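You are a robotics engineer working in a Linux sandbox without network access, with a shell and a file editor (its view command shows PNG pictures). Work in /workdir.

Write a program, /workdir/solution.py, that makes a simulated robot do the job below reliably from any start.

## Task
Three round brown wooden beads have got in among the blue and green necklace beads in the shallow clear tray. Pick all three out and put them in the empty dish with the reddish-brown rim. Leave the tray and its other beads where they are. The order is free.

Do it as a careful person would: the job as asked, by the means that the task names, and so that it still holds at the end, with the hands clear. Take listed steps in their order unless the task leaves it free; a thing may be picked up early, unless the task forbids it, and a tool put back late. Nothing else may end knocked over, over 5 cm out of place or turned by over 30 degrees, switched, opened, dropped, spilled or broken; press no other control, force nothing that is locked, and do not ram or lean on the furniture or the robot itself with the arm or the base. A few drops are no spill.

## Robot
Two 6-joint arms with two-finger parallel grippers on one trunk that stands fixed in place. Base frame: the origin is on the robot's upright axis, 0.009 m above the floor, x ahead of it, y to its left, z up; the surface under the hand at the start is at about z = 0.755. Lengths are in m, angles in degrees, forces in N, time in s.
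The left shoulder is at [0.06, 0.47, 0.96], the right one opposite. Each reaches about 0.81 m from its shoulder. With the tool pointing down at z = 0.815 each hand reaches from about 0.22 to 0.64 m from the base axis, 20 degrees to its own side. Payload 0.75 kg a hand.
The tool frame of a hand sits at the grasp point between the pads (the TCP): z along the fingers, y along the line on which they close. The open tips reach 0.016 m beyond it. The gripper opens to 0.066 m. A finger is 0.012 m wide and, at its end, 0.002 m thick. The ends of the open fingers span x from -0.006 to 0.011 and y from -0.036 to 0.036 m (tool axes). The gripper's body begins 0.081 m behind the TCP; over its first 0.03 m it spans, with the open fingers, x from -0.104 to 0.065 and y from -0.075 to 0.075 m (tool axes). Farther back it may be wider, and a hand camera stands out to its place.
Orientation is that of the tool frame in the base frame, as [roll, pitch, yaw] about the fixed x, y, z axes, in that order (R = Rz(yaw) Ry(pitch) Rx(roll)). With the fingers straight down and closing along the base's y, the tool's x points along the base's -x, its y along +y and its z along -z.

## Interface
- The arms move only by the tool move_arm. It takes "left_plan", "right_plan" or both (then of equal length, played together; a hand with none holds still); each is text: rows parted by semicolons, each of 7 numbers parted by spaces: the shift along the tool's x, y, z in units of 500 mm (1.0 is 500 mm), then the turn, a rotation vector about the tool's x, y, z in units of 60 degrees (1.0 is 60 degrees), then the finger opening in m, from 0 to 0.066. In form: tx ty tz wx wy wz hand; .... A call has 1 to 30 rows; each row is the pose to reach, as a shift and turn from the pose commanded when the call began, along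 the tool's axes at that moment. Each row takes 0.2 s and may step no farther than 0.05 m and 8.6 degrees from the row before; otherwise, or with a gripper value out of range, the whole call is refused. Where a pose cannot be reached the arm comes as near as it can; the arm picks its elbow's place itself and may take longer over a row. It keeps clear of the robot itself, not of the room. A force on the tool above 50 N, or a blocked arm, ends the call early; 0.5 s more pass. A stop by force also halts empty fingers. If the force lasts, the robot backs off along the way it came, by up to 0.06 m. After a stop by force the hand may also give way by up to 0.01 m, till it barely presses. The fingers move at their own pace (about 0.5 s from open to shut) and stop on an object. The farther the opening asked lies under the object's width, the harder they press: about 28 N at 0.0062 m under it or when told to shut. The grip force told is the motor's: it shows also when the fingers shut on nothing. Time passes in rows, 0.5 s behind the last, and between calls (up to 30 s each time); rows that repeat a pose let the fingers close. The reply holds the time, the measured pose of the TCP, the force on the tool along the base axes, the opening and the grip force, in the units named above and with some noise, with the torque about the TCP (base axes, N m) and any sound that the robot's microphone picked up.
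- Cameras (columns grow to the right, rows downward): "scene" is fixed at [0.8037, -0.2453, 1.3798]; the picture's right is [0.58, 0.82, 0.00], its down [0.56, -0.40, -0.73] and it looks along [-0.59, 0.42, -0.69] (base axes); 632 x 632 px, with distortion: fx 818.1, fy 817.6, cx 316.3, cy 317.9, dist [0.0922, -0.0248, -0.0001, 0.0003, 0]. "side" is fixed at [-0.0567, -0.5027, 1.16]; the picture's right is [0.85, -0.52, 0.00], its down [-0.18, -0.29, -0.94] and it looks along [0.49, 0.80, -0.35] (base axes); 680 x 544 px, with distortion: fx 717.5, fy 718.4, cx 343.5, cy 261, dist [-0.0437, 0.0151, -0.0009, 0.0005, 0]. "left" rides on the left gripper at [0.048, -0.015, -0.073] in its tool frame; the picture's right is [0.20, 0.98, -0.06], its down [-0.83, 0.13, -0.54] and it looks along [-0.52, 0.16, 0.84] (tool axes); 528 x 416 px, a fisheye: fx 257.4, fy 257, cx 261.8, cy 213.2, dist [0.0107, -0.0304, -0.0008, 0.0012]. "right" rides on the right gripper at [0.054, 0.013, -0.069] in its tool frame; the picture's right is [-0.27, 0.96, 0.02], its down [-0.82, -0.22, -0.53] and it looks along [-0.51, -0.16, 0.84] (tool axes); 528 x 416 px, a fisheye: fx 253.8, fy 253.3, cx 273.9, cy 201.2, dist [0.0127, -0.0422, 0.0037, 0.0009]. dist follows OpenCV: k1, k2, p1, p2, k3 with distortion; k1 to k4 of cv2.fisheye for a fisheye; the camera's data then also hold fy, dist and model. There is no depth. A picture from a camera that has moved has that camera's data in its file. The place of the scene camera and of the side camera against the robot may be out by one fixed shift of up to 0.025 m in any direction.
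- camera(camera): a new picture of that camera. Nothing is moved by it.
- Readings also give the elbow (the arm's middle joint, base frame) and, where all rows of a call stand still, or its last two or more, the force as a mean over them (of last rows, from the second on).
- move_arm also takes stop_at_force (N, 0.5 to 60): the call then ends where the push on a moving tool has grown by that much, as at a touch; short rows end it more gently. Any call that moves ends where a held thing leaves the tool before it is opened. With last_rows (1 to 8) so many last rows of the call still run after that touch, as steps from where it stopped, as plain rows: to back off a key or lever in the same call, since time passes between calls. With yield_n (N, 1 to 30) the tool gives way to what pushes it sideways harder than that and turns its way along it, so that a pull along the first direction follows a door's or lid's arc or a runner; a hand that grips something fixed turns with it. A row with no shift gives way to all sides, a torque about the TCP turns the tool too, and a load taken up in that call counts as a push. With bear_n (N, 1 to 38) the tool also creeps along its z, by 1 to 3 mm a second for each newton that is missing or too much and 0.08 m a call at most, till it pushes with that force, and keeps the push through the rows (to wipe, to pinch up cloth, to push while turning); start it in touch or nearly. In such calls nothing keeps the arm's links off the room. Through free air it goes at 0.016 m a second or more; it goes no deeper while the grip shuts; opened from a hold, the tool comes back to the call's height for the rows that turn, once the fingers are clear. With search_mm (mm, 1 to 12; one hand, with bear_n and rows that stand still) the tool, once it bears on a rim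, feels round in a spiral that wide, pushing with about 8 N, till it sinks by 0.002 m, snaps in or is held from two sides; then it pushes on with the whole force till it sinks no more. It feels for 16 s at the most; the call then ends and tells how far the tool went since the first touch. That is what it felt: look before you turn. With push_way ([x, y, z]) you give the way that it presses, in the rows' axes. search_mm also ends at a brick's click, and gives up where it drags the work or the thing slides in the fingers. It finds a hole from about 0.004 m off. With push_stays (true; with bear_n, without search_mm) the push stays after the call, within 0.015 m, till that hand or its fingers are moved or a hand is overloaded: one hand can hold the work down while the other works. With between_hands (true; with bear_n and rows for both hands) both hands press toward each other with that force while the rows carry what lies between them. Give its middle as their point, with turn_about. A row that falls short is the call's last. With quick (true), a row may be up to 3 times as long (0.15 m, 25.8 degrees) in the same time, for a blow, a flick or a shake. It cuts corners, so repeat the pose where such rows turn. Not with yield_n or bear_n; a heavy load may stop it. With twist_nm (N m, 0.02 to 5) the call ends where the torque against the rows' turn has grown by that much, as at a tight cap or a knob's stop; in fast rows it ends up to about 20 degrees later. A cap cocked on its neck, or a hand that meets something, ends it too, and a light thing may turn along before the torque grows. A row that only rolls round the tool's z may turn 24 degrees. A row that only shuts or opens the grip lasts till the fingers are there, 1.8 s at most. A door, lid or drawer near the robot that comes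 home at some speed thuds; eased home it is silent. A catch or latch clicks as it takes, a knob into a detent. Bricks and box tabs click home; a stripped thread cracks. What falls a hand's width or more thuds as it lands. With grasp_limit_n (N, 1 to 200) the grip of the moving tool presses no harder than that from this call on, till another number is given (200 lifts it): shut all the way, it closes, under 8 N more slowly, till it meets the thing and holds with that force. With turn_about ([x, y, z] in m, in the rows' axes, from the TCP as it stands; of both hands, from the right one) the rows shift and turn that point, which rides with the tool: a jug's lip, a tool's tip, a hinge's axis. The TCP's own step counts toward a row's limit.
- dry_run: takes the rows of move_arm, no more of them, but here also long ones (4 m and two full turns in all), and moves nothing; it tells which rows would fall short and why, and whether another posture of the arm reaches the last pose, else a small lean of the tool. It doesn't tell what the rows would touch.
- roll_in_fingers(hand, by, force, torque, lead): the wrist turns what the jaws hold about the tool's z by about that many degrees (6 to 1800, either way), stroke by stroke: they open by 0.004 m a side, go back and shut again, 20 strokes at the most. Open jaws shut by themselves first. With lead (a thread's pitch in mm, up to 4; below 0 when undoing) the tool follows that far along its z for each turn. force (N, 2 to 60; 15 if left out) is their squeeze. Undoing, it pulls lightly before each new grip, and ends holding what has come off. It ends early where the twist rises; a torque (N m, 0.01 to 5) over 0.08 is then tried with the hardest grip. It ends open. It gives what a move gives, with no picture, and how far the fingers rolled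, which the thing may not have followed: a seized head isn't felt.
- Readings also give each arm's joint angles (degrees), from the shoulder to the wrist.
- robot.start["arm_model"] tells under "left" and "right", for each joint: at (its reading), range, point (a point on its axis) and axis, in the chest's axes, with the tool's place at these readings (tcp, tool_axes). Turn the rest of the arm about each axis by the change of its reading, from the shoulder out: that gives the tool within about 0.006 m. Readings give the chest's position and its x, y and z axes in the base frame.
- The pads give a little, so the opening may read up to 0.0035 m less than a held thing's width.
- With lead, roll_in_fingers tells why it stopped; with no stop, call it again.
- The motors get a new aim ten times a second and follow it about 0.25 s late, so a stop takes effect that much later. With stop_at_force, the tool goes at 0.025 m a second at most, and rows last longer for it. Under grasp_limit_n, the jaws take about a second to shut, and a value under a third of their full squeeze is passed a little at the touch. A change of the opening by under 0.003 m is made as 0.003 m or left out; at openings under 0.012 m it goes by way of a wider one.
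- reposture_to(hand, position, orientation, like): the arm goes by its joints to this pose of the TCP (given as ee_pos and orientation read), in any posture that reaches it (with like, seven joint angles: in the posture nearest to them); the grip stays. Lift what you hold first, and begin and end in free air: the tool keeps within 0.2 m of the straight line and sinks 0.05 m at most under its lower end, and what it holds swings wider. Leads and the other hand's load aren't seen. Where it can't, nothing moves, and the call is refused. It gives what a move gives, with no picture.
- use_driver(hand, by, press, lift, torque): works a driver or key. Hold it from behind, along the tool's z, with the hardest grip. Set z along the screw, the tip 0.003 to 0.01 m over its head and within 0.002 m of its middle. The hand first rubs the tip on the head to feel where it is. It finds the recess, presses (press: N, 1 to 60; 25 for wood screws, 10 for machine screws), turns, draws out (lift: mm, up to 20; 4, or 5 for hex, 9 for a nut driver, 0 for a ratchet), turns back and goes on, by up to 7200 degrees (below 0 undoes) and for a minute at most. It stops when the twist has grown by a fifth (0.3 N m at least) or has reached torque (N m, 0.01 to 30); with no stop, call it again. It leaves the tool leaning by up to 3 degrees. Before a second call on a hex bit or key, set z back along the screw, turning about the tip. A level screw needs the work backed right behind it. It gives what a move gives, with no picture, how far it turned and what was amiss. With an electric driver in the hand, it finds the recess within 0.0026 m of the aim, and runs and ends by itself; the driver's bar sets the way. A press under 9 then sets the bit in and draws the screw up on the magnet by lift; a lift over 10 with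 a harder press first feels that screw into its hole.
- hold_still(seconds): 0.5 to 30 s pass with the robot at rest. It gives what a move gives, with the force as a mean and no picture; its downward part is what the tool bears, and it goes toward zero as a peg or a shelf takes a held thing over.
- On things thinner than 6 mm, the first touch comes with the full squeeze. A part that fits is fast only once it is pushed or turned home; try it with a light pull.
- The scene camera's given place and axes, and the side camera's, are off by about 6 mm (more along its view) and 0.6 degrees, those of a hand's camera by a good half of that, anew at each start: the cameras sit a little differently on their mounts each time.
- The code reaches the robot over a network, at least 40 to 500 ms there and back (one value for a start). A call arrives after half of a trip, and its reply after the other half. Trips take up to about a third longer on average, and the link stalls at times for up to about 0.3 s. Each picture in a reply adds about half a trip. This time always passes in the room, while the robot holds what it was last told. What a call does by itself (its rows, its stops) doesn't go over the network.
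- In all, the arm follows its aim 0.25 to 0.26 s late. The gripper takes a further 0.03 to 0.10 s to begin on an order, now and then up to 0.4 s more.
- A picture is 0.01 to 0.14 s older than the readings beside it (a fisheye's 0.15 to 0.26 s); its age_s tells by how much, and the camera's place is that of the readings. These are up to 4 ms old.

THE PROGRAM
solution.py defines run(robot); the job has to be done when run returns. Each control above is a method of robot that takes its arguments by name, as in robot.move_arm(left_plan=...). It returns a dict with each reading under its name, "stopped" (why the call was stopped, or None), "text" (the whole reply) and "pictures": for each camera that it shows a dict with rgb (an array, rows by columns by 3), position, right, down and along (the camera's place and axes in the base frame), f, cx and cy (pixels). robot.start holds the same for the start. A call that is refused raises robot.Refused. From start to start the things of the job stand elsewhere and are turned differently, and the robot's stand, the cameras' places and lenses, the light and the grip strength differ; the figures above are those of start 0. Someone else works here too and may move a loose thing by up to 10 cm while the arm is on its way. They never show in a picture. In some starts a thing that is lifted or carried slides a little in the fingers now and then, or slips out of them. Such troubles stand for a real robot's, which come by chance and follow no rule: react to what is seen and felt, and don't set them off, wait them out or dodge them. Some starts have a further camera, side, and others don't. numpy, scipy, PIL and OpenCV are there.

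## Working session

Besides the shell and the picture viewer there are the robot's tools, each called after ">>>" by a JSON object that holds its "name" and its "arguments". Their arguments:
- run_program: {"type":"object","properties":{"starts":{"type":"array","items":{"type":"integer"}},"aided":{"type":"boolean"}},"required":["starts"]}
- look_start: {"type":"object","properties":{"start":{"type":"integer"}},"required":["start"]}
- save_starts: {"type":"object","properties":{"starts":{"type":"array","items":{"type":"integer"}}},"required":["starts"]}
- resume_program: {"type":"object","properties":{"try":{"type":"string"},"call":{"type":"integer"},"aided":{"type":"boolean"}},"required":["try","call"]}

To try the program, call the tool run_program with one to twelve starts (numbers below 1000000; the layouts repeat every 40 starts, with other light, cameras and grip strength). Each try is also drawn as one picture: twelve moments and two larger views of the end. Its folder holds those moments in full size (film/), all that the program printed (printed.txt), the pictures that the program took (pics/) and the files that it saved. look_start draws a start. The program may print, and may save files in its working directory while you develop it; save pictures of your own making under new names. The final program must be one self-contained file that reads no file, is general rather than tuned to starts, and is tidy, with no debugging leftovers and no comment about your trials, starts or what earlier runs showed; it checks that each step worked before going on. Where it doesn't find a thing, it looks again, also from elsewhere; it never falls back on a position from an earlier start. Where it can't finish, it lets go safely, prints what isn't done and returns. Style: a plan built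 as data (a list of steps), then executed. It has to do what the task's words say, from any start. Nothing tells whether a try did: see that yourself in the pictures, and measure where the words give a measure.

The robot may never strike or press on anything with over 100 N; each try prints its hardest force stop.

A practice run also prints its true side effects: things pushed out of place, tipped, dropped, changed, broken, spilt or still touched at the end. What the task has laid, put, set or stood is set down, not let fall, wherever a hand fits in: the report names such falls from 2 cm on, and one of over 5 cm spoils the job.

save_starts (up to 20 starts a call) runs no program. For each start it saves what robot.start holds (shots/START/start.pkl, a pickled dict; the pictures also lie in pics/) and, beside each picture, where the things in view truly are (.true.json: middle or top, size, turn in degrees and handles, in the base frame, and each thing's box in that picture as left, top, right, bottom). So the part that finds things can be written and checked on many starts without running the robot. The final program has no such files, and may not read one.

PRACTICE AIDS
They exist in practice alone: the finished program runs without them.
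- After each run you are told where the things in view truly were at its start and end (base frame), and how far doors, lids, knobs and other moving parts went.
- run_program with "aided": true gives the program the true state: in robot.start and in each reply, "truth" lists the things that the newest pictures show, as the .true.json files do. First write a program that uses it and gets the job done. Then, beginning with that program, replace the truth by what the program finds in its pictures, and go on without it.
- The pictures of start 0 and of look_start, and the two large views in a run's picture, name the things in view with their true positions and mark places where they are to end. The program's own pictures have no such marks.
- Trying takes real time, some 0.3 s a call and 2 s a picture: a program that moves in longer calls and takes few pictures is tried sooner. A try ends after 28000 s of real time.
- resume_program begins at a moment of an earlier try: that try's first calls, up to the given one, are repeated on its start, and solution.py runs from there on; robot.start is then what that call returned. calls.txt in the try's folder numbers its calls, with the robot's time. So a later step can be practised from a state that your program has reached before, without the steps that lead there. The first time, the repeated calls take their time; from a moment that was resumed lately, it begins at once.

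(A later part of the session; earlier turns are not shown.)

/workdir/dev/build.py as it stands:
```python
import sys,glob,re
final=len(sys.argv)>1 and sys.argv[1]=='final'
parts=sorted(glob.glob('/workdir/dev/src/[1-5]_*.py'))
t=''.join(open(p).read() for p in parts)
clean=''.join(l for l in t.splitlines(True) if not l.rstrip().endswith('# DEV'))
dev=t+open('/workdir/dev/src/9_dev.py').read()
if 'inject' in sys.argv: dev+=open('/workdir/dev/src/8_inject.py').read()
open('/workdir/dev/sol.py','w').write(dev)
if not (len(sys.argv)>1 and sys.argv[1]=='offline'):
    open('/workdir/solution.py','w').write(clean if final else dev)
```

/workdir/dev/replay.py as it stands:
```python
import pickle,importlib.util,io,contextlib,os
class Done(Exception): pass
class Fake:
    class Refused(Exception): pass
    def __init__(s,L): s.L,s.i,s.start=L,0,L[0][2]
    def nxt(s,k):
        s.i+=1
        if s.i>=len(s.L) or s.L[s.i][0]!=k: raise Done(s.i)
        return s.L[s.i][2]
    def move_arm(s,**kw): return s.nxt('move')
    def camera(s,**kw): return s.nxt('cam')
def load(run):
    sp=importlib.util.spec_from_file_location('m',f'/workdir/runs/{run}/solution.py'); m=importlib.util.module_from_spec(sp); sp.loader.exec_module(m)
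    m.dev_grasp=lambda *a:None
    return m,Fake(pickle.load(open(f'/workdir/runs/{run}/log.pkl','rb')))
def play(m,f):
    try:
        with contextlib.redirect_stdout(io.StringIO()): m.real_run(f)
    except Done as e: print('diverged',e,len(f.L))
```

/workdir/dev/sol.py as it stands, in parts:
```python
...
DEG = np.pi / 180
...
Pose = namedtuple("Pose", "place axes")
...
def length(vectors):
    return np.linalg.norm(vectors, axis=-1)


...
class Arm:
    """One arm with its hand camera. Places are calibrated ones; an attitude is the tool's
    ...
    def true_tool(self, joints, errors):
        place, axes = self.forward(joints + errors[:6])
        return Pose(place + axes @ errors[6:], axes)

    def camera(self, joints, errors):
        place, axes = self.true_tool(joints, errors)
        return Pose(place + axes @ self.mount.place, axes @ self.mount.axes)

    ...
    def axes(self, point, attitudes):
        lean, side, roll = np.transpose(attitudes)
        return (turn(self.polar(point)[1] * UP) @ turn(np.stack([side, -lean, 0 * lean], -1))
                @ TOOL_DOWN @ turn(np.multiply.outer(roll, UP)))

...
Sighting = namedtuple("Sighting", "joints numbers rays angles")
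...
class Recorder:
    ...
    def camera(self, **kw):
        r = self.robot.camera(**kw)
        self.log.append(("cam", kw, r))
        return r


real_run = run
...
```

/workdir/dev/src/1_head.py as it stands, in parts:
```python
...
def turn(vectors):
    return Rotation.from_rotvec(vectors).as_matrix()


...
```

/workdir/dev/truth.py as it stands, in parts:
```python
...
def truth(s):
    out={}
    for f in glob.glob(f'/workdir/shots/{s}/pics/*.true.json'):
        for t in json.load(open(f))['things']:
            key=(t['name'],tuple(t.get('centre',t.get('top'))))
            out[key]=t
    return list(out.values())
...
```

```bash
cd /workdir/runs/014_start770125; ls . pics | head -40; cat printed.txt | cut -c1-600; cat ../../dev/t_cal.py | head -60; cat ../../dev/truth.py
```

```text
.:
calls.txt
debug.txt
film
film.png
log.pkl
pics
printed.txt
solution.py
survey1.jpg
survey10.jpg
survey11.jpg
survey12.jpg
survey13.jpg
survey14.jpg
survey15.jpg
survey16.jpg
survey2.jpg
survey3.jpg
survey4.jpg
survey5.jpg
survey6.jpg
survey7.jpg
survey8.jpg
survey9.jpg

pics:
000_left.json
000_left.png
000_right.json
000_right.png
000_scene.json
000_scene.png
000_side.json
000_side.png
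006_left.json
006_left.png
008_left.json
008_left.png
010_left.json
Not done: 2 of the wooden beads are not in the dish.
SUMMARY calls 437 time 688.5 cpu 45 ['49 grip: stopped in row 2 (left hand): the held thing left the tool; the comman', '71 grip: there is no bead between the fingers', '95 grip: there is no bead between the fingers', '115 grip: there is no bead between the fingers', '147 grip: stopped in row 2 (left hand): the force on the tool passed its limit a', '200 grip: there is no bead between the fingers', '221 grip: there is no bead between the fingers', '241 grip: there is no bead between the fingers', '266 grip: there is no bead between the fingers', '290 grip: there is no bead between the fingers'
import sys,pickle,numpy as np
from beads import *
from kin import *
from scipy.optimize import least_squares
np.set_printoptions(precision=2,suppress=True,linewidth=200,floatmode='fixed',sign=' ')
def load(run):
    L=pickle.load(open(f'/workdir/runs/{run}/log.pkl','rb')); st=L[0][2]; h=L[0][1] or 'left'
    K=Kin(st,h); v=View(st['pictures'][h]); mR=K.R0.T@v.axes; mp=K.R0.T@(v.place-K.p0)
    B=np.array([t['centre'] for t in st['truth'] if t['name']=='wooden bead'])
    dia=[t['size'][0] for t in st['truth'] if t['name']=='bead tray'][0]/5.52
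    obs=[];q=None
    for k,c,r in L[1:]:
        if k!='cam': q=np.radians(np.array(r[h+'_joint angles'])[J]); continue
        if h not in r['pictures'] or q is None: continue
        v=View(r['pictures'][h]); D=[d for d in find_discs(v,6,30,support=.55) if np.linalg.norm(v.place+d.ray*dia/2/np.sin(d.angle)-B.mean(0))<.06]
        R=v.axes@mR.T;p=v.place-R@mp
        o=[]
        for d in D:
            P=v.place+d.ray*dia/2/np.sin(d.angle); i=np.argmin(np.linalg.norm(B-P,axis=1)); o.append((i,R.T@d.ray,d.angle,d.support))
        if o: obs.append((p,R,K.ik(p,R,q),o))
    return K,mp,B,dia,obs
if __name__=='__main__':
  for run in sys.argv[1:]:
    K,mp,B,dia,obs=load(run)
    for mode in ['tool','joint']:
        def pose(x,p,R,q):
            if mode=='joint': p,R=K.fk(q+x[16:22])
            R2=R@rot(x[:3]); return p+R@x[3:6]+R2@mp,R2
        def res(x,full=False):
            e=[];er=[]
            for p,R,q,o in obs:
                c,R2=pose(x,p,R,q)
                for i,ray,a,s in o:
                    d=B[i]+x[6+3*i:9+3*i]-c; n=np.linalg.norm(d)
                    e+=list((d-R2@ray*n)*1000); er.append(((dia+x[15])/2/np.sin(a)-n)*1000)
                if full: print('   ',np.degrees(q),np.array(e[-3*len(o):]).reshape(-1,3).mean(0),np.array(er[-len(o):]),'%.3f'%n)
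            return np.r_[e,np.array(er)*.1,x[6:15]*1000*3,x[16:]*10]
        f=least_squares(res,np.zeros(22)); x=f.x
        print(run,mode,'rot',np.degrees(x[:3]),'t',x[3:6]*1000,'dia %.2f %+.2f'%(dia*1e3,x[15]*1e3),'q',np.degrees(x[16:]),'rms %.2f'%np.sqrt(np.mean(f.fun**2)))
        if mode=='tool' and run==sys.argv[1]: res(x,True)
import json,glob,pickle,numpy as np
def truth(s):
    out={}
    for f in glob.glob(f'/workdir/shots/{s}/pics/*.true.json'):
        for t in json.load(open(f))['things']:
            key=(t['name'],tuple(t.get('centre',t.get('top'))))
            out[key]=t
    return list(out.values())
if __name__=='__main__':
  import sys
  for s in range(int(sys.argv[1]),int(sys.argv[2])):
    T=truth(s); st=pickle.load(open(f'shots/{s}/start.pkl','rb'))
    b=[t for t in T if t['name']=='wooden bead']; tr=[t for t in T if t['name']=='bead tray'][0]; d=[t for t in T if t['name']=='sorting dish'][0]
    a=np.radians(tr['yaw']);R=np.array([[np.cos(a),np.sin(a)],[-np.sin(a),np.cos(a)]])
    print(s,'tray',tr['centre'],tr['size'],tr['yaw'],'dish',d['top'],d['size'],'bead',b[0]['size'][0],[list(map(int,np.round(1000*R@(np.array(x['centre'][:2])-tr['centre'][:2])))) for x in b],'L',st['left_ee_pos'],'R',st['right_ee_pos'],'side' in st['pictures'])
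```

```bash
cd /workdir/dev; cat > mk_cal.py <<'E'
# collect the calibration inputs of every run by replay
import sys,glob,os,pickle
from replay import *
out={}
if os.path.exists('cal.pkl'): out=pickle.load(open('cal.pkl','rb'))
for d in sorted(glob.glob('/workdir/runs/0[1-9][0-9]_start*')):
    run=os.path.basename(d)
    if run in out or not os.path.exists(d+'/log.pkl'): continue
    m,f=load(run); rec=[]
    orig=m.fit_beads
    def fb(arm,sightings,places,width,leeway):
        r=orig(arm,sightings,places,width,leeway)
        rec.append(dict(call=f.i,hand=arm.hand,mount=tuple(arm.mount),told=tuple(arm.told_mount),errors=arm.errors.copy(),sightings=[tuple(s) for s in sightings],places=places,width=width,cal=bool(m.np.any(leeway)),res=r))
        if len(rec)>=2: raise Done('ok')
        return r
    m.fit_beads=fb
    try:
        with contextlib.redirect_stdout(io.StringIO()): m.real_run(f)
    except Done as e: pass
    st=dict(f.start); st['pictures']={k:{**v,'rgb':v['rgb'][:8,:8]} for k,v in st['pictures'].items()}
    moves=[(i,kw,{k:v for k,v in r.items() if k not in('pictures','text')}) for i,(k,kw,r) in enumerate(f.L) if k=='move']
    out[run]=dict(start=st,rec=rec,moves=moves); print(run,len(rec),flush=True)
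pickle.dump(out,open('cal.pkl','wb'))
E
time python mk_cal.py | tail -3; ls /workdir/runs/014_start770125/film; ls /workdir/runs/014_start770125/pics | grep -v "left" | head
```

```text
014_start770125 2
014_start8808 2
014_start912346 2
00_0s.png
01_29s.png
02_71s.png
03_98s.png
04_126s.png
05_157s.png
06_223s.png
07_278s.png
08_346s.png
09_430s.png
10_595s.png
11_689s.png
000_right.json
000_right.png
000_scene.json
000_scene.png
000_side.json
000_side.png
real	4m17.678s
user	4m10.061s
sys	0m4.559s
```

>>> {"name": "save_starts", "arguments": {"starts": [770125,1009,150030,314159,65,75]}}

```text
shots/770125: start.pkl, pics/000_scene.true.json, pics/000_right.true.json, pics/000_left.true.json, pics/000_side.true.json
shots/1009: start.pkl, pics/000_scene.true.json, pics/000_right.true.json, pics/000_left.true.json, pics/000_side.true.json
shots/150030: start.pkl, pics/000_scene.true.json, pics/000_right.true.json, pics/000_left.true.json, pics/000_side.true.json
shots/314159: start.pkl, pics/000_scene.true.json, pics/000_right.true.json, pics/000_left.true.json, pics/000_side.true.json
shots/65: start.pkl, pics/000_scene.true.json, pics/000_right.true.json, pics/000_left.true.json, pics/000_side.true.json
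shots/75: start.pkl, pics/000_scene.true.json, pics/000_right.true.json, pics/000_left.true.json, pics/000_side.true.json
```

```bash
cd /workdir/dev; python build.py offline; cat > t_c2.py <<'E'
import pickle,sys
from sol import *
from truth import truth
C=pickle.load(open('cal.pkl','rb'))
class R:
    def __init__(s,st): s.start=st
def setup(run):
    c=C[run]; r=c['rec'][0]; arm=Arm(R(c['start']),r['hand']); arm.mount=Pose(*r['mount'])
    return arm,c
if __name__=='__main__':
  for run in sys.argv[1:]:
    arm,c=setup(run); s=int(run.split('start')[1])
    T=truth(s); B=[t for t in T if t['name']=='wooden bead']; tr=[t for t in T if t['name']=='bead tray'][0]
    print(run,[b['centre'] for b in B],B[0]['size'],tr['size'],tr['size'][0]/5.52)
    for r in c['rec']:
        P,w,e,sc=r['res']; print(P,w,e[:6]/DEG,e[6:]*1e3)
        for j,n,rays,a in r['sightings']:
            cam=arm.camera(j,e); t=P[n]-cam.place; tool=arm.true_tool(j,e)
            side=(t-rays@cam.axes.T*length(t)[:,None])
            print('  ',np.round(j/DEG,1),np.round(side.mean(0)*1e3,2),np.round((side-side.mean(0)).std()*1e3,2),np.round((2*np.sin(a)*length(t)-w)*1e3,2),'%.3f'%length(t).mean())
E
python t_c2.py 014_start770125 014_start1009 011_start65 014_start150030
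```

```text
014_start770125 [[0.634, 0.132, 0.799], [0.616, 0.092, 0.799], [0.598, 0.109, 0.799]] [0.019, 0.018, 0.018] [0.103, 0.077, 0.016] 0.018659420289855073
[[0.5724 0.1193 0.7722]
 [0.6048 0.1436 0.7714]
 [0.5898 0.1048 0.7717]] 0.01811424718416992 [-0.0008  1.7563  2.8658 -0.0479  2.1423  0.5356] [-3.0495  0.1451 -0.5319]
   [33.7 43.3 47.7 -0.2 69.2 -0.1] [-0.18 -0.35 -0.02] 0.14 [ 0.03  0.14 -0.04] 0.218
   [33.4 48.2 45.8  0.2 65.9 60. ] [-0.38 -0.11 -0.18] 0.05 [-0.12 -0.07  0.1 ] 0.178
   [24.5 48.6 48.7 23.2 65.6  3.8] [0.59 0.03 0.25] 0.13 [0.08 0.03 0.09] 0.178
   [33.5 48.3 48.7 -0.4 60.6  0.3] [-0.08  0.43 -0.17] 0.09 [-0.15  0.21 -0.4 ] 0.162
   [ 42.9  48.7  48.1 -23.3  65.4  -4.5] [ 0.72 -0.31  0.51] 0.17 [-0.1   0.02  0.13] 0.179
   [ 34.   48.   46.2   0.3  66.  -59.7] [-0.41  0.3  -0.23] 0.06 [ 0.35 -0.05 -0.11] 0.177
[[0.5731 0.119  0.7719]
 [0.5906 0.1044 0.7716]
 [0.6055 0.1433 0.7713]] 0.018076045849056636 [-0.0008  1.7563  2.8658 -0.0479  2.1423  0.5356] [-3.0495  0.1451 -0.5319]
   [33.2 49.2 47.6 -0.1 62.5 49.4] [ 0.27 -0.15  0.18] 0.12 [ 0.15 -0.06  0.3 ] 0.161
   [33.3 49.1 46.1  0.4 64.2 -0.6] [-0.22  0.31 -0.22] 0.07 [ 0.03  0.16 -0.17] 0.168
   [ 33.3  48.8  48.2  -0.3  62.5 -50.3] [-0.03 -0.13  0.04] 0.09 [-0.43  0.05 -0.06] 0.163
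014_start1009 [[0.715, 0.141, 0.88], [0.695, 0.182, 0.88], [0.72, 0.195, 0.88]] [0.019, 0.019, 0.02] [0.105, 0.079, 0.016] 0.019021739130434784
[[0.6908 0.1902 0.861 ]
 [0.7156 0.2034 0.8613]
 [0.7095 0.1525 0.8608]] 0.01877166031576533 [-0.0001  1.2336  1.0105 -1.389  -0.4315  1.2747] [-1.1999  0.5324  0.4387]
   [24.8 40.4 42.8 -0.  66.6 -0.1] [0.08 0.13 0.02] 0.11 [ 1.17 -0.38  0.59] 0.230
   [24.4 42.7 47.   0.7 58.8 59.4] [-0.    0.   -0.01] 0.18 [ 0.8   2.09 -0.29] 0.191
   [15.8 46.7 41.  24.6 63.6  5.5] [ 0.07 -0.09  0.07] 0.25 [-0.78 -0.19 -0.53] 0.192
   [24.9 46.1 43.1 -0.4 59.4  0.1] [-0.23  0.01 -0.23] 0.39 [-0.67 -0.41  0.82] 0.177
   [ 33.7  46.4  41.4 -24.6  63.9  -5.7] [ 0.03 -0.02 -0.  ] 0.26 [-0.38  1.15 -0.41] 0.195
   [ 25.   43.   46.4   0.2  58.5 -60.2] [-0.08 -0.09  0.06] 0.37 [-0.16 -0.28 -0.44] 0.189
[[0.6908 0.1904 0.8601]
 [0.7094 0.1514 0.8607]
 [0.7163 0.2033 0.8608]] 0.01883809896061387 [-0.0001  1.2336  1.0105 -1.389  -0.4315  1.2747] [-1.1999  0.5324  0.4387]
   [23.8 47.5 41.1  1.5 59.6 48.3] [0.2  0.02 0.19] 0.15 [-0.92 -1.19 -0.25] 0.171
   [24.1 47.8 40.4  1.3 60.8 -1. ] [-0.18  0.14 -0.27] 0.22 [ 1.4  -0.4   1.78] 0.172
   [ 24.3  47.3  41.3   1.3  59.6 -51.2] [-0.05 -0.14  0.06] 0.19 [-0.55 -0.31  1.41] 0.172
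011_start65 [[0.541, -0.006, 0.735], [0.507, -0.026, 0.735], [0.503, -0.005, 0.735]] [0.017, 0.016, 0.017] [0.092, 0.069, 0.014] 0.016666666666666666
[[ 0.517  -0.0343  0.7423]
 [ 0.514  -0.0125  0.7425]
 [ 0.5523 -0.0169  0.7424]] 0.017228894724378177 [-0.001  -0.876   0.6879 -3.2623 -0.9401  4.1028] [ 0.6617  0.0536 -0.1884]
   [44.7 50.3 49.9 -0.1 63.5 -0.4] [-0.69  0.98 -0.02] 0.08 [-0.16 -0.02  0.03] 0.206
   [ 45.2  55.1  48.9  -0.2  60.1 -59.1] [ 0.13 -0.19 -0.07] 0.11 [-0.86 -0.79  0.6 ] 0.169
   [ 53.8  56.7  48.3 -23.5  61.7  -2. ] [ 0.2  -0.02  0.14] 0.14 [ 0.24 -0.39  0.42] 0.172
   [44.8 58.  45.7  0.6 60.5 -0.3] [0.15 0.02 0.1 ] 0.19 [ 0.41 -0.38  0.38] 0.154
   [35.8 57.5 46.8 23.2 62.4  2.1] [ 0.01 -0.26 -0.12] 0.16 [-0.48  0.23  0.26] 0.166
   [44.5 54.8 48.4 -0.1 60.4 60. ] [ 0.01 -0.14 -0.01] 0.12 [-0.04  0.1   0.09] 0.171
[[ 0.5164 -0.0347  0.7426]
 [ 0.5141 -0.0128  0.7425]
 [ 0.5521 -0.0172  0.7423]] 0.017399975460150076 [-0.001  -0.876   0.6879 -3.2623 -0.9401  4.1028] [ 0.6617  0.0536 -0.1884]
   [ 43.9  55.8  47.2   3.3  61.7 -54. ] [ 0.25 -0.13 -0.02] 0.1 [ 0.51 -0.87  0.42] 0.169
   [43.7 55.5 48.1  3.2 62.7 -4.3] [-0.4   0.48 -0.01] 0.12 [0.13 0.19 0.1 ] 0.171
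   [43.6 55.1 47.5  3.7 61.7 45.9] [ 0.1  -0.29  0.04] 0.1 [-0.29 -0.09 -0.1 ] 0.174
014_start150030 [[0.619, 0.087, 0.862], [0.639, 0.126, 0.862], [0.667, 0.113, 0.862]] [0.019, 0.018, 0.019] [0.103, 0.077, 0.016] 0.018659420289855073
[[0.6241 0.1276 0.8318]
 [0.6053 0.0886 0.8313]
 [0.6514 0.1154 0.8318]] 0.018931519769009465 [0.     2.6729 0.4074 0.4589 1.6922 1.4595] [-0.7514  0.5235 -0.8001]
   [32.1 38.6 46.   0.2 69.2 -0.1] [-0.09  0.04 -0.08] 0.2 [0.52 0.44 0.46] 0.230
   [31.9 43.2 45.5  0.1 65.6 59.8] [-0.15 -0.09 -0.07] 0.15 [-0.39  0.55 -0.45] 0.188
   [22.8 43.6 48.2 24.3 65.2  5. ] [0.28 0.08 0.16] 0.17 [ 0.68 -0.16  1.  ] 0.191
   [32.2 46.  42.2 -0.9 65.4  0.3] [-0.12  0.03 -0.1 ] 0.14 [-0.15 -0.07 -0.43] 0.176
   [ 41.4  44.   47.3 -24.2  65.1  -5.2] [ 0.25 -0.09  0.22] 0.15 [-0.94 -0.64  1.11] 0.188
   [ 32.5  43.   44.7   0.2  65.8 -59.8] [-0.2   0.09 -0.14] 0.31 [-0.48 -0.19 -0.15] 0.193
[[0.605  0.089  0.8319]
 [0.624  0.1281 0.8326]
 [0.6513 0.1156 0.832 ]] 0.018577305462072147 [0.     2.6729 0.4074 0.4589 1.6922 1.4595] [-0.7514  0.5235 -0.8001]
   [32.1 43.8 49.2  0.2 58.6 47.9] [-0.26  0.01 -0.15] 0.16 [-0.15 -0.36 -0.29] 0.166
   [32.4 44.2 47.8 -1.  59.5 -1.1] [ 0.24 -0.09  0.19] 0.21 [0.8  0.91 0.1 ] 0.167
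   [ 32.6  43.7  49.7  -0.1  58.1 -51.2] [ 0.04  0.08 -0.02] 0.34 [-0.07 -0.74 -0.2 ] 0.164
```

```bash
cd /workdir/dev; cat > t_c3.py <<'E'
from t_c2 import *
def fit(run,use_truth,rotsig=.3,tsig=3,show=False,jsig=2.5):
    arm,c=setup(run); s=int(run.split('start')[1])
    P0,w0,e0,_=c['rec'][0]['res']
    S=[Sighting(*x) for x in c['rec'][0]['sightings']]
    P1=c['rec'][1]['res'][0]; m=np.array([length(P0-p).argmin() for p in P1])
    S+=[Sighting(x[0],m[x[1]],x[2],x[3]) for x in c['rec'][1]['sightings']]
    T=truth(s); B=np.array([t['centre'] for t in T if t['name']=='wooden bead']); w=[t for t in T if t['name']=='bead tray'][0]['size'][0]/5.52
    B=B[linear_sum_assignment(length((P0-P0.mean(0))[:,None]-(B-B.mean(0))))[1]]
    def parts(x):
        o=[]
        for j,n,rays,a in S:
            cam=arm.camera(j,np.r_[x[:6]*DEG,x[6:9]*1e-3]); tool=arm.true_tool(j,np.r_[x[:6]*DEG,0,0,0])
            A=tool.axes@turn(x[9:12]*DEG)@arm.mount.axes
            t=(B+x[13:22].reshape(3,3)*1e-3)[n]-cam.place
            o.append(((t-rays@A.T*length(t)[:,None])*1e3,(2*np.sin(a)*length(t)-w)*1e3-x[12]))
        return o
    def res(x):
        o=parts(x); d=x[13:22].reshape(3,3)
        return np.r_[np.concatenate([a.ravel() for a,b in o])/.2,np.concatenate([b for a,b in o])/.5,x[:6]/jsig,x[6:9]/tsig,x[9:12]/rotsig,x[12]/.8,d.ravel()/(.5 if use_truth else 100),(d[:,2]-d[:,2].mean())/.4]
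    f=least_squares(res,np.zeros(22)); x=f.x
    print(run,'truth' if use_truth else 'free ','q',x[:6].round(1),'t',x[6:9].round(1),'rot',x[9:12].round(2),'dw %.2f'%x[12],'dP',x[13:22].reshape(3,3).mean(0).round(1),'cost %.1f'%f.cost)
    if show:
        for (a,b),sg in zip(parts(x),S): print('   ',np.round(sg.joints/DEG,1),a.mean(0).round(2),b.round(2))
if __name__=='__main__':
  for run in sys.argv[1:]:
    fit(run,False,.01,.7); fit(run,True,.01,.7,show=True); fit(run,False,1,5); fit(run,True,1,5,show=True)
E
python t_c3.py 014_start770125 014_start1009 014_start150030 014_start314159 012_start75
```

```text
014_start770125 free  q [-0.1  2.3  1.6 -0.4  2.3 -2.2] t [-2.5 -0.1 -0.9] rot [ 0. -0.  0.] dw -0.34 dP [-21.4  10.4 -27.3] cost 137.4
014_start770125 truth q [-0.3  0.9 -1.6 -0.5  2.8 -2.8] t [ 0.3 -0.4  0.3] rot [0. 0. 0.] dw 0.63 dP [-0.4  0.3  0.1] cost 190.8
    [33.7 43.3 47.7 -0.2 69.2 -0.1] [-0.77 -0.08 -0.4 ] [-0.22  0.01 -0.2 ]
    [33.4 48.2 45.8  0.2 65.9 60. ] [-0.27 -0.3  -0.15] [-0.19 -0.04  0.16]
    [24.5 48.6 48.7 23.2 65.6  3.8] [ 0.97 -0.    0.53] [-0.05  0.1   0.11]
    [33.5 48.3 48.7 -0.4 60.6  0.3] [-0.09  0.3  -0.19] [-0.14  0.39 -0.3 ]
    [ 42.9  48.7  48.1 -23.3  65.4  -4.5] [ 0.97 -0.53  0.81] [-0.08  0.11  0.24]
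    [ 34.   48.   46.2   0.3  66.  -59.7] [-0.4   0.13 -0.18] [ 0.31  0.01 -0.08]
    [33.2 49.2 47.6 -0.1 62.5 49.4] [-0.03  0.04 -0.02] [ 0.11 -0.    0.41]
    [33.3 49.1 46.1  0.4 64.2 -0.6] [-0.32  0.25 -0.31] [-0.08  0.22 -0.16]
    [ 33.3  48.8  48.2  -0.3  62.5 -50.3] [ 0.    0.16 -0.11] [-0.52  0.15 -0.02]
014_start770125 free  q [-0.   4.3  0.5 -0.5  4.2 -2.4] t [ 0.4  1.8 -8.8] rot [ 0.57 -1.01  0.32] dw -0.35 dP [-30.7  17.1 -35.9] cost 111.7
014_start770125 truth q [-0.2  0.7 -1.2 -0.6  2.5 -2.9] t [-1.6  1.7  1.7] rot [0.57 0.47 0.41] dw 0.46 dP [-0.3  0.2  0. ] cost 177.1
    [33.7 43.3 47.7 -0.2 69.2 -0.1] [-0.42  0.1  -0.26] [-0.18  0.03 -0.17]
    [33.4 48.2 45.8  0.2 65.9 60. ] [-0.35 -0.21 -0.19] [-0.2  -0.02  0.14]
    [24.5 48.6 48.7 23.2 65.6  3.8] [ 1.07 -0.04  0.6 ] [-0.08  0.06  0.1 ]
    [33.5 48.3 48.7 -0.4 60.6  0.3] [-0.24  0.22 -0.25] [-0.13  0.36 -0.29]
    [ 42.9  48.7  48.1 -23.3  65.4  -4.5] [ 0.94 -0.43  0.75] [-0.06  0.12  0.25]
    [ 34.   48.   46.2   0.3  66.  -59.7] [-0.43  0.11 -0.17] [ 0.31  0.03 -0.08]
    [33.2 49.2 47.6 -0.1 62.5 49.4] [-0.07 -0.12 -0.03] [0.09 0.01 0.37]
    [33.3 49.1 46.1  0.4 64.2 -0.6] [-0.41  0.21 -0.34] [-0.08  0.19 -0.16]
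    [ 33.3  48.8  48.2  -0.3  62.5 -50.3] [-0.06  0.11 -0.1 ] [-0.53  0.14 -0.04]
014_start1009 free  q [ 0.1  1.4  0.5 -1.3  0.3  1.8] t [-2.4  0.9  0.6] rot [-0. -0. -0.] dw -0.52 dP [ -8.1   8.9 -15.9] cost 154.5
014_start1009 truth q [ 0.5 -0.5  1.  -1.4 -0.9  1.7] t [-0.4  0.3  2.6] rot [-0.  0. -0.] dw 0.16 dP [-0.4  0.2 -0. ] cost 192.2
    [24.8 40.4 42.8 -0.  66.6 -0.1] [-0.03  0.19 -0.06] [ 0.98 -0.56  0.47]
    [24.4 42.7 47.   0.7 58.8 59.4] [-0.17 -0.18 -0.12] [ 0.68  2.06 -0.41]
    [15.8 46.7 41.  24.6 63.6  5.5] [ 0.15 -0.15  0.21] [-0.94 -0.31 -0.63]
    [24.9 46.1 43.1 -0.4 59.4  0.1] [-0.35 -0.11 -0.32] [-0.78 -0.5   0.81]
    [ 33.7  46.4  41.4 -24.6  63.9  -5.7] [ 0.14 -0.1   0.19] [-0.56  1.09 -0.57]
    [ 25.   43.   46.4   0.2  58.5 -60.2] [-0.15 -0.07  0.  ] [-0.29 -0.39 -0.5 ]
    [23.8 47.5 41.1  1.5 59.6 48.3] [0.3  0.17 0.24] [-1.05 -1.18 -0.35]
    [24.1 47.8 40.4  1.3 60.8 -1. ] [-0.01  0.26 -0.23] [ 1.31 -0.5   1.82]
    [ 24.3  47.3  41.3   1.3  59.6 -51.2] [ 0.16 -0.03  0.1 ] [-0.67 -0.41  1.43]
014_start1009 free  q [ 0.1 -0.6  1.1 -1.3 -1.   1.7] t [-7.8  1.3 12.3] rot [ 0.06  1.26 -0.23] dw -1.11 dP [0.9 4.7 1.3] cost 133.4
014_start1009 truth q [ 0.5 -0.9  1.6 -1.3 -1.4  1.7] t [-5.1  0.5  9.7] rot [-0.06  0.86 -0.23] dw -0.57 dP [ 0. -0. -0.] cost 159.1
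    [24.8 40.4 42.8 -0.  66.6 -0.1] [ 0.    0.02 -0.01] [ 1.08 -0.4   0.6 ]
    [24.4 42.7 47.   0.7 58.8 59.4] [ 0.03 -0.15  0.05] [ 0.62  2.06 -0.4 ]
    [15.8 46.7 41.  24.6 63.6  5.5] [-0.03 -0.07  0.  ] [-0.91 -0.29 -0.57]
    [24.9 46.1 43.1 -0.4 59.4  0.1] [-0.21 -0.09 -0.15] [-0.84 -0.53  0.74]
    [ 33.7  46.4  41.4 -24.6  63.9  -5.7] [ 0.02 -0.05  0.03] [-0.55  1.08 -0.52]
    [ 25.   43.   46.4   0.2  58.5 -60.2] [-0.09 -0.07  0.05] [-0.29 -0.32 -0.46]
    [23.8 47.5 41.1  1.5 59.6 48.3] [0.13 0.22 0.1 ] [-1.13 -1.16 -0.44]
    [24.1 47.8 40.4  1.3 60.8 -1. ] [ 0.02  0.23 -0.15] [ 1.13 -0.56  1.69]
    [ 24.3  47.3  41.3   1.3  59.6 -51.2] [ 0.12 -0.03  0.08] [-0.75 -0.43  1.31]
014_start150030 free  q [-0.1  3.1  0.2  0.5  2.   2.4] t [-1.3  0.8 -0.5] rot [-0. -0. -0.] dw -0.05 dP [-15.9   4.  -32. ] cost 93.9
014_start150030 truth q [-0.5  0.3 -0.7  0.4  1.6  2. ] t [0.5 0.2 1.2] rot [-0. -0. -0.] dw 0.63 dP [-0.4  0.2 -0. ] cost 143.4
    [32.1 38.6 46.   0.2 69.2 -0.1] [-0.18  0.26 -0.2 ] [0.47 0.41 0.54]
    [31.9 43.2 45.5  0.1 65.6 59.8] [-0.09  0.02 -0.04] [-0.36  0.59 -0.31]
    [22.8 43.6 48.2 24.3 65.2  5. ] [ 0.53 -0.02  0.41] [ 0.71 -0.17  1.17]
    [32.2 46.  42.2 -0.9 65.4  0.3] [ 0.15 -0.03  0.1 ] [-0.1  -0.   -0.25]
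    [ 41.4  44.   47.3 -24.2  65.1  -5.2] [ 0.39 -0.06  0.38] [-0.91 -0.65  1.27]
    [ 32.5  43.   44.7   0.2  65.8 -59.8] [-0.16  0.05 -0.11] [-0.48 -0.17 -0.02]
    [32.1 43.8 49.2  0.2 58.6 47.9] [-0.46 -0.27 -0.33] [-0.33 -0.57 -0.43]
    [32.4 44.2 47.8 -1.  59.5 -1.1] [ 0.05 -0.17  0.06] [ 0.62  0.75 -0.03]
    [ 32.6  43.7  49.7  -0.1  58.1 -51.2] [-0.18  0.18 -0.27] [-0.25 -0.95 -0.32]
014_start150030 free  q [-0.1  3.   0.   0.5  2.9  1.8] t [ 1.2  0.1 -4.8] rot [-0.1  -0.74 -0.3 ] dw 0.10 dP [-19.5   6.4 -28.3] cost 85.2
014_start150030 truth q [-0.5 -0.1 -0.1  0.5  1.2  1.7] t [-0.2 -0.3  3.9] rot [-0.12  0.05 -0.26] dw 0.46 dP [-0.4  0.2 -0. ] cost 138.0
    [32.1 38.6 46.   0.2 69.2 -0.1] [-0.27  0.21 -0.26] [0.49 0.43 0.56]
    [31.9 43.2 45.5  0.1 65.6 59.8] [-0.07  0.02 -0.03] [-0.36  0.58 -0.3 ]
    [22.8 43.6 48.2 24.3 65.2  5. ] [0.55 0.02 0.4 ] [ 0.71 -0.18  1.18]
    [32.2 46.  42.2 -0.9 65.4  0.3] [0.08 0.01 0.04] [-0.12 -0.02 -0.25]
    [ 41.4  44.   47.3 -24.2  65.1  -5.2] [ 0.4  -0.14  0.42] [-0.91 -0.66  1.26]
    [ 32.5  43.   44.7   0.2  65.8 -59.8] [-0.21  0.09 -0.16] [-0.48 -0.17  0.  ]
    [32.1 43.8 49.2  0.2 58.6 47.9] [-0.41 -0.24 -0.3 ] [-0.34 -0.58 -0.43]
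    [32.4 44.2 47.8 -1.  59.5 -1.1] [ 0.06 -0.16  0.07] [ 0.6   0.72 -0.03]
    [ 32.6  43.7  49.7  -0.1  58.1 -51.2] [-0.08  0.15 -0.17] [-0.26 -0.96 -0.31]
014_start314159 free  q [-0.3  2.9  0.7  4.   1.3 -1.5] t [-0.1  0.1 -0.4] rot [-0. -0. -0.] dw 0.28 dP [-17.8  11.  -33. ] cost 54.3
014_start314159 truth q [-1.8 -0.5  0.2  4.2  1.4 -0.9] t [1.3 0.4 0.9] rot [-0. -0. -0.] dw 0.81 dP [-0.2 -0.  -0. ] cost 75.4
    [12.7 41.2 55.3  0.2 67.4  0.3] [0.1  0.32 0.11] [0.14 0.21 0.45]
    [ 12.9  48.2  49.8  -0.3  68.5 -60.3] [ 0.17 -0.01  0.08] [-0.34 -0.5   0.76]
    [ 22.   49.4  51.3 -22.1  68.2  -3.9] [0.31 0.02 0.18] [ 0.02  0.75 -0.38]
    [12.7 47.8 52.5  0.4 63.  -0.4] [-0.39 -0.11 -0.26] [-0.44 -0.15 -0.39]
    [ 3.2 49.1 51.3 22.5 67.6  4.2] [0.1  0.09 0.09] [ 0.19 -0.21  0.72]
    [12.1 48.3 48.1 -0.3 69.4 59.8] [ 0.15 -0.23  0.07] [-0.46 -0.2   0.08]
    [ 15.2  46.6  53.8  -4.2  62.9 -48.2] [-0.18 -0.19 -0.15] [-0.12 -0.42 -0.02]
    [15.  47.1 53.4 -3.6 63.7  1.7] [0.05 0.05 0.01] [-0.07  0.53 -0.26]
    [14.6 46.1 54.6 -4.4 62.3 51.2] [-0.28  0.05 -0.14] [-0.02  0.78 -0.31]
014_start314159 free  q [-0.3  2.4 -0.   4.1  2.8 -1.4] t [ 3.3 -1.1 -3.1] rot [-0.4  -1.3  -0.16] dw 0.20 dP [-20.4  10.4 -20.1] cost 40.7
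014_start314159 truth q [-1.7 -1.1  1.2  4.   0.8 -1.2] t [ 1.9 -1.2  3.6] rot [-0.51 -0.28 -0.14] dw 0.70 dP [-0.3 -0.   0. ] cost 63.6
    [12.7 41.2 55.3  0.2 67.4  0.3] [-0.03  0.05  0.  ] [0.13 0.22 0.47]
    [ 12.9  48.2  49.8  -0.3  68.5 -60.3] [0.21 0.01 0.11] [-0.36 -0.49  0.76]
    [ 22.   49.4  51.3 -22.1  68.2  -3.9] [0.23 0.08 0.13] [ 0.07  0.73 -0.34]
    [12.7 47.8 52.5  0.4 63.  -0.4] [-0.3   0.02 -0.19] [-0.44 -0.18 -0.36]
    [ 3.2 49.1 51.3 22.5 67.6  4.2] [0.16 0.06 0.12] [ 0.13 -0.26  0.7 ]
    [12.1 48.3 48.1 -0.3 69.4 59.8] [ 0.05 -0.19  0.04] [-0.47 -0.22  0.09]
    [ 15.2  46.6  53.8  -4.2  62.9 -48.2] [-0.22 -0.16 -0.16] [-0.13 -0.4  -0.01]
    [15.  47.1 53.4 -3.6 63.7  1.7] [0.11 0.06 0.05] [-0.06  0.5  -0.23]
    [14.6 46.1 54.6 -4.4 62.3 51.2] [-0.18  0.08 -0.1 ] [-0.03  0.76 -0.28]
012_start75 free  q [ 0.1  1.9 -2.3 -2.3  1.5  1.8] t [-1.1 -0.1  1.2] rot [ 0. -0.  0.] dw 0.03 dP [ 3.   5.  -3.4] cost 38.1
012_start75 truth q [ 0.6  1.5 -2.2 -2.3  1.5  1.4] t [-1.  -0.2  1. ] rot [ 0. -0.  0.] dw 0.09 dP [ 0. -0. -0.] cost 40.8
    [41.  45.3 53.   0.  64.4  0. ] [0.16 0.09 0.06] [-0.04  0.04  0.17]
    [40.6 50.2 50.4  0.4 61.2 59.8] [-0.06 -0.05 -0.04] [-0.12  0.07  0.08]
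    [31.8 51.7 50.9 23.7 62.   2.3] [-0.3  -0.27 -0.02] [-0.48  0.04 -0.  ]
    [40.9 53.3 47.8 -0.6 61.1 -0.2] [-0.01  0.39 -0.13] [ 0.04 -0.08  0.14]
    [ 50.1  51.8  51.1 -23.8  62.   -2.6] [-0.15 -0.25 -0.09] [0.25 0.28 0.19]
    [ 41.2  50.6  49.3   0.5  61.8 -59.6] [-0.14 -0.06 -0.01] [-0.48  0.02  0.14]
    [39.1 51.9 51.3  2.5 56.3 47.8] [0.13 0.04 0.07] [-0.04  0.18  0.08]
    [39.2 52.7 49.9  2.5 57.6 -2.4] [0.27 0.01 0.16] [ 0.07  0.07 -0.11]
    [ 39.5  52.2  50.7   2.   56.9 -51.3] [0.09 0.09 0.01] [-0.67  0.18 -0.  ]
012_start75 free  q [ 0.1  0.2 -0.1 -2.3 -0.3  1.8] t [-2.  -0.3 11. ] rot [-0.05  0.06 -0.25] dw -0.24 dP [ 6.2  1.9 -3. ] cost 23.4
012_start75 truth q [ 0.6  0.2 -0.2 -2.3  0.3  1.4] t [-0.8 -0.2  7. ] rot [-0.01 -0.28 -0.21] dw -0.14 dP [ 0.1 -0.1 -0. ] cost 31.8
    [41.  45.3 53.   0.  64.4  0. ] [0.17 0.11 0.06] [-0.04  0.08  0.22]
    [40.6 50.2 50.4  0.4 61.2 59.8] [-0.06 -0.11 -0.04] [-0.12  0.06  0.1 ]
    [31.8 51.7 50.9 23.7 62.   2.3] [-0.21 -0.2  -0.01] [-0.46  0.03  0.03]
    [40.9 53.3 47.8 -0.6 61.1 -0.2] [-0.01  0.36 -0.12] [-0.   -0.09  0.15]
    [ 50.1  51.8  51.1 -23.8  62.   -2.6] [-0.16 -0.2  -0.09] [0.16 0.28 0.18]
    [ 41.2  50.6  49.3   0.5  61.8 -59.6] [-0.07  0.02 -0.03] [-0.52  0.03  0.15]
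    [39.1 51.9 51.3  2.5 56.3 47.8] [0.08 0.07 0.04] [-0.05  0.16  0.1 ]
    [39.2 52.7 49.9  2.5 57.6 -2.4] [ 0.24 -0.03  0.16] [ 0.03  0.06 -0.09]
    [ 39.5  52.2  50.7   2.   56.9 -51.3] [ 0.   -0.    0.03] [-0.71  0.19  0.02]
```

>>> {"name": "save_starts", "arguments": {"starts": [51,54,55,56,59,60,62,64,69,104,42,47,96,40,43,45,57,58,61,66]}}

```text
shots/51: start.pkl, pics/000_scene.true.json, pics/000_right.true.json, pics/000_left.true.json, pics/000_side.true.json
shots/54: start.pkl, pics/000_scene.true.json, pics/000_right.true.json, pics/000_left.true.json, pics/000_side.true.json
shots/55: start.pkl, pics/000_scene.true.json, pics/000_right.true.json, pics/000_left.true.json, pics/000_side.true.json
shots/56: start.pkl, pics/000_scene.true.json, pics/000_right.true.json, pics/000_left.true.json, pics/000_side.true.json
shots/59: start.pkl, pics/000_scene.true.json, pics/000_right.true.json, pics/000_left.true.json, pics/000_side.true.json
shots/60: start.pkl, pics/000_scene.true.json, pics/000_right.true.json, pics/000_left.true.json, pics/000_side.true.json
shots/62: start.pkl, pics/000_scene.true.json, pics/000_right.true.json, pics/000_left.true.json, pics/000_side.true.json
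shots/64: start.pkl, pics/000_scene.true.json, pics/000_right.true.json, pics/000_left.true.json, pics/000_side.true.json
shots/69: start.pkl, pics/000_scene.true.json, pics/000_right.true.json, pics/000_left.true.json, pics/000_side.true.json
shots/104: start.pkl, pics/000_scene.true.json, pics/000_right.true.json, pics/000_left.true.json, pics/000_side.true.json
shots/42: start.pkl, pics/000_scene.true.json, pics/000_right.true.json, pics/000_left.true.json, pics/000_side.true.json
shots/47: start.pkl, pics/000_scene.true.json, pics/000_right.true.json, pics/000_left.true.json, pics/000_side.true.json
shots/96: start.pkl, pics/000_scene.true.json, pics/000_right.true.json, pics/000_left.true.json, pics/000_side.true.json
shots/40: start.pkl, pics/000_scene.true.json, pics/000_right.true.json, pics/000_left.true.json, pics/000_side.true.json
shots/43: start.pkl, pics/000_scene.true.json, pics/000_right.true.json, pics/000_left.true.json, pics/000_side.true.json
shots/45: start.pkl, pics/000_scene.true.json, pics/000_right.true.json, pics/000_left.true.json, pics/000_side.true.json
shots/57: start.pkl, pics/000_scene.true.json, pics/000_right.true.json, pics/000_left.true.json, pics/000_side.true.json
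shots/58: start.pkl, pics/000_scene.true.json, pics/000_right.true.json, pics/000_left.true.json, pics/000_side.true.json
shots/61: start.pkl, pics/000_scene.true.json, pics/000_right.true.json, pics/000_left.true.json, pics/000_side.true.json
shots/66: start.pkl, pics/000_scene.true.json, pics/000_right.true.json, pics/000_left.true.json, pics/000_side.true.json
```

>>> {"name": "save_starts", "arguments": {"starts": [71,72,77,94,99,20417,27183,333333,4242,517281,68012,8808,912346]}}

```text
shots/71: start.pkl, pics/000_scene.true.json, pics/000_right.true.json, pics/000_left.true.json, pics/000_side.true.json
shots/72: start.pkl, pics/000_scene.true.json, pics/000_right.true.json, pics/000_left.true.json, pics/000_side.true.json
shots/77: start.pkl, pics/000_scene.true.json, pics/000_right.true.json, pics/000_left.true.json, pics/000_side.true.json
shots/94: start.pkl, pics/000_scene.true.json, pics/000_right.true.json, pics/000_left.true.json, pics/000_side.true.json
shots/99: start.pkl, pics/000_scene.true.json, pics/000_right.true.json, pics/000_left.true.json, pics/000_side.true.json
shots/20417: start.pkl, pics/000_scene.true.json, pics/000_right.true.json, pics/000_left.true.json, pics/000_side.true.json
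shots/27183: start.pkl, pics/000_scene.true.json, pics/000_right.true.json, pics/000_left.true.json, pics/000_side.true.json
shots/333333: start.pkl, pics/000_scene.true.json, pics/000_right.true.json, pics/000_left.true.json, pics/000_side.true.json
shots/4242: start.pkl, pics/000_scene.true.json, pics/000_right.true.json, pics/000_left.true.json, pics/000_side.true.json
shots/517281: start.pkl, pics/000_scene.true.json, pics/000_right.true.json, pics/000_left.true.json, pics/000_side.true.json
shots/68012: start.pkl, pics/000_scene.true.json, pics/000_right.true.json, pics/000_left.true.json, pics/000_side.true.json
shots/8808: start.pkl, pics/000_scene.true.json, pics/000_right.true.json, pics/000_left.true.json, pics/000_side.true.json
shots/912346: start.pkl, pics/000_scene.true.json, pics/000_right.true.json, pics/000_left.true.json, pics/000_side.true.json
```

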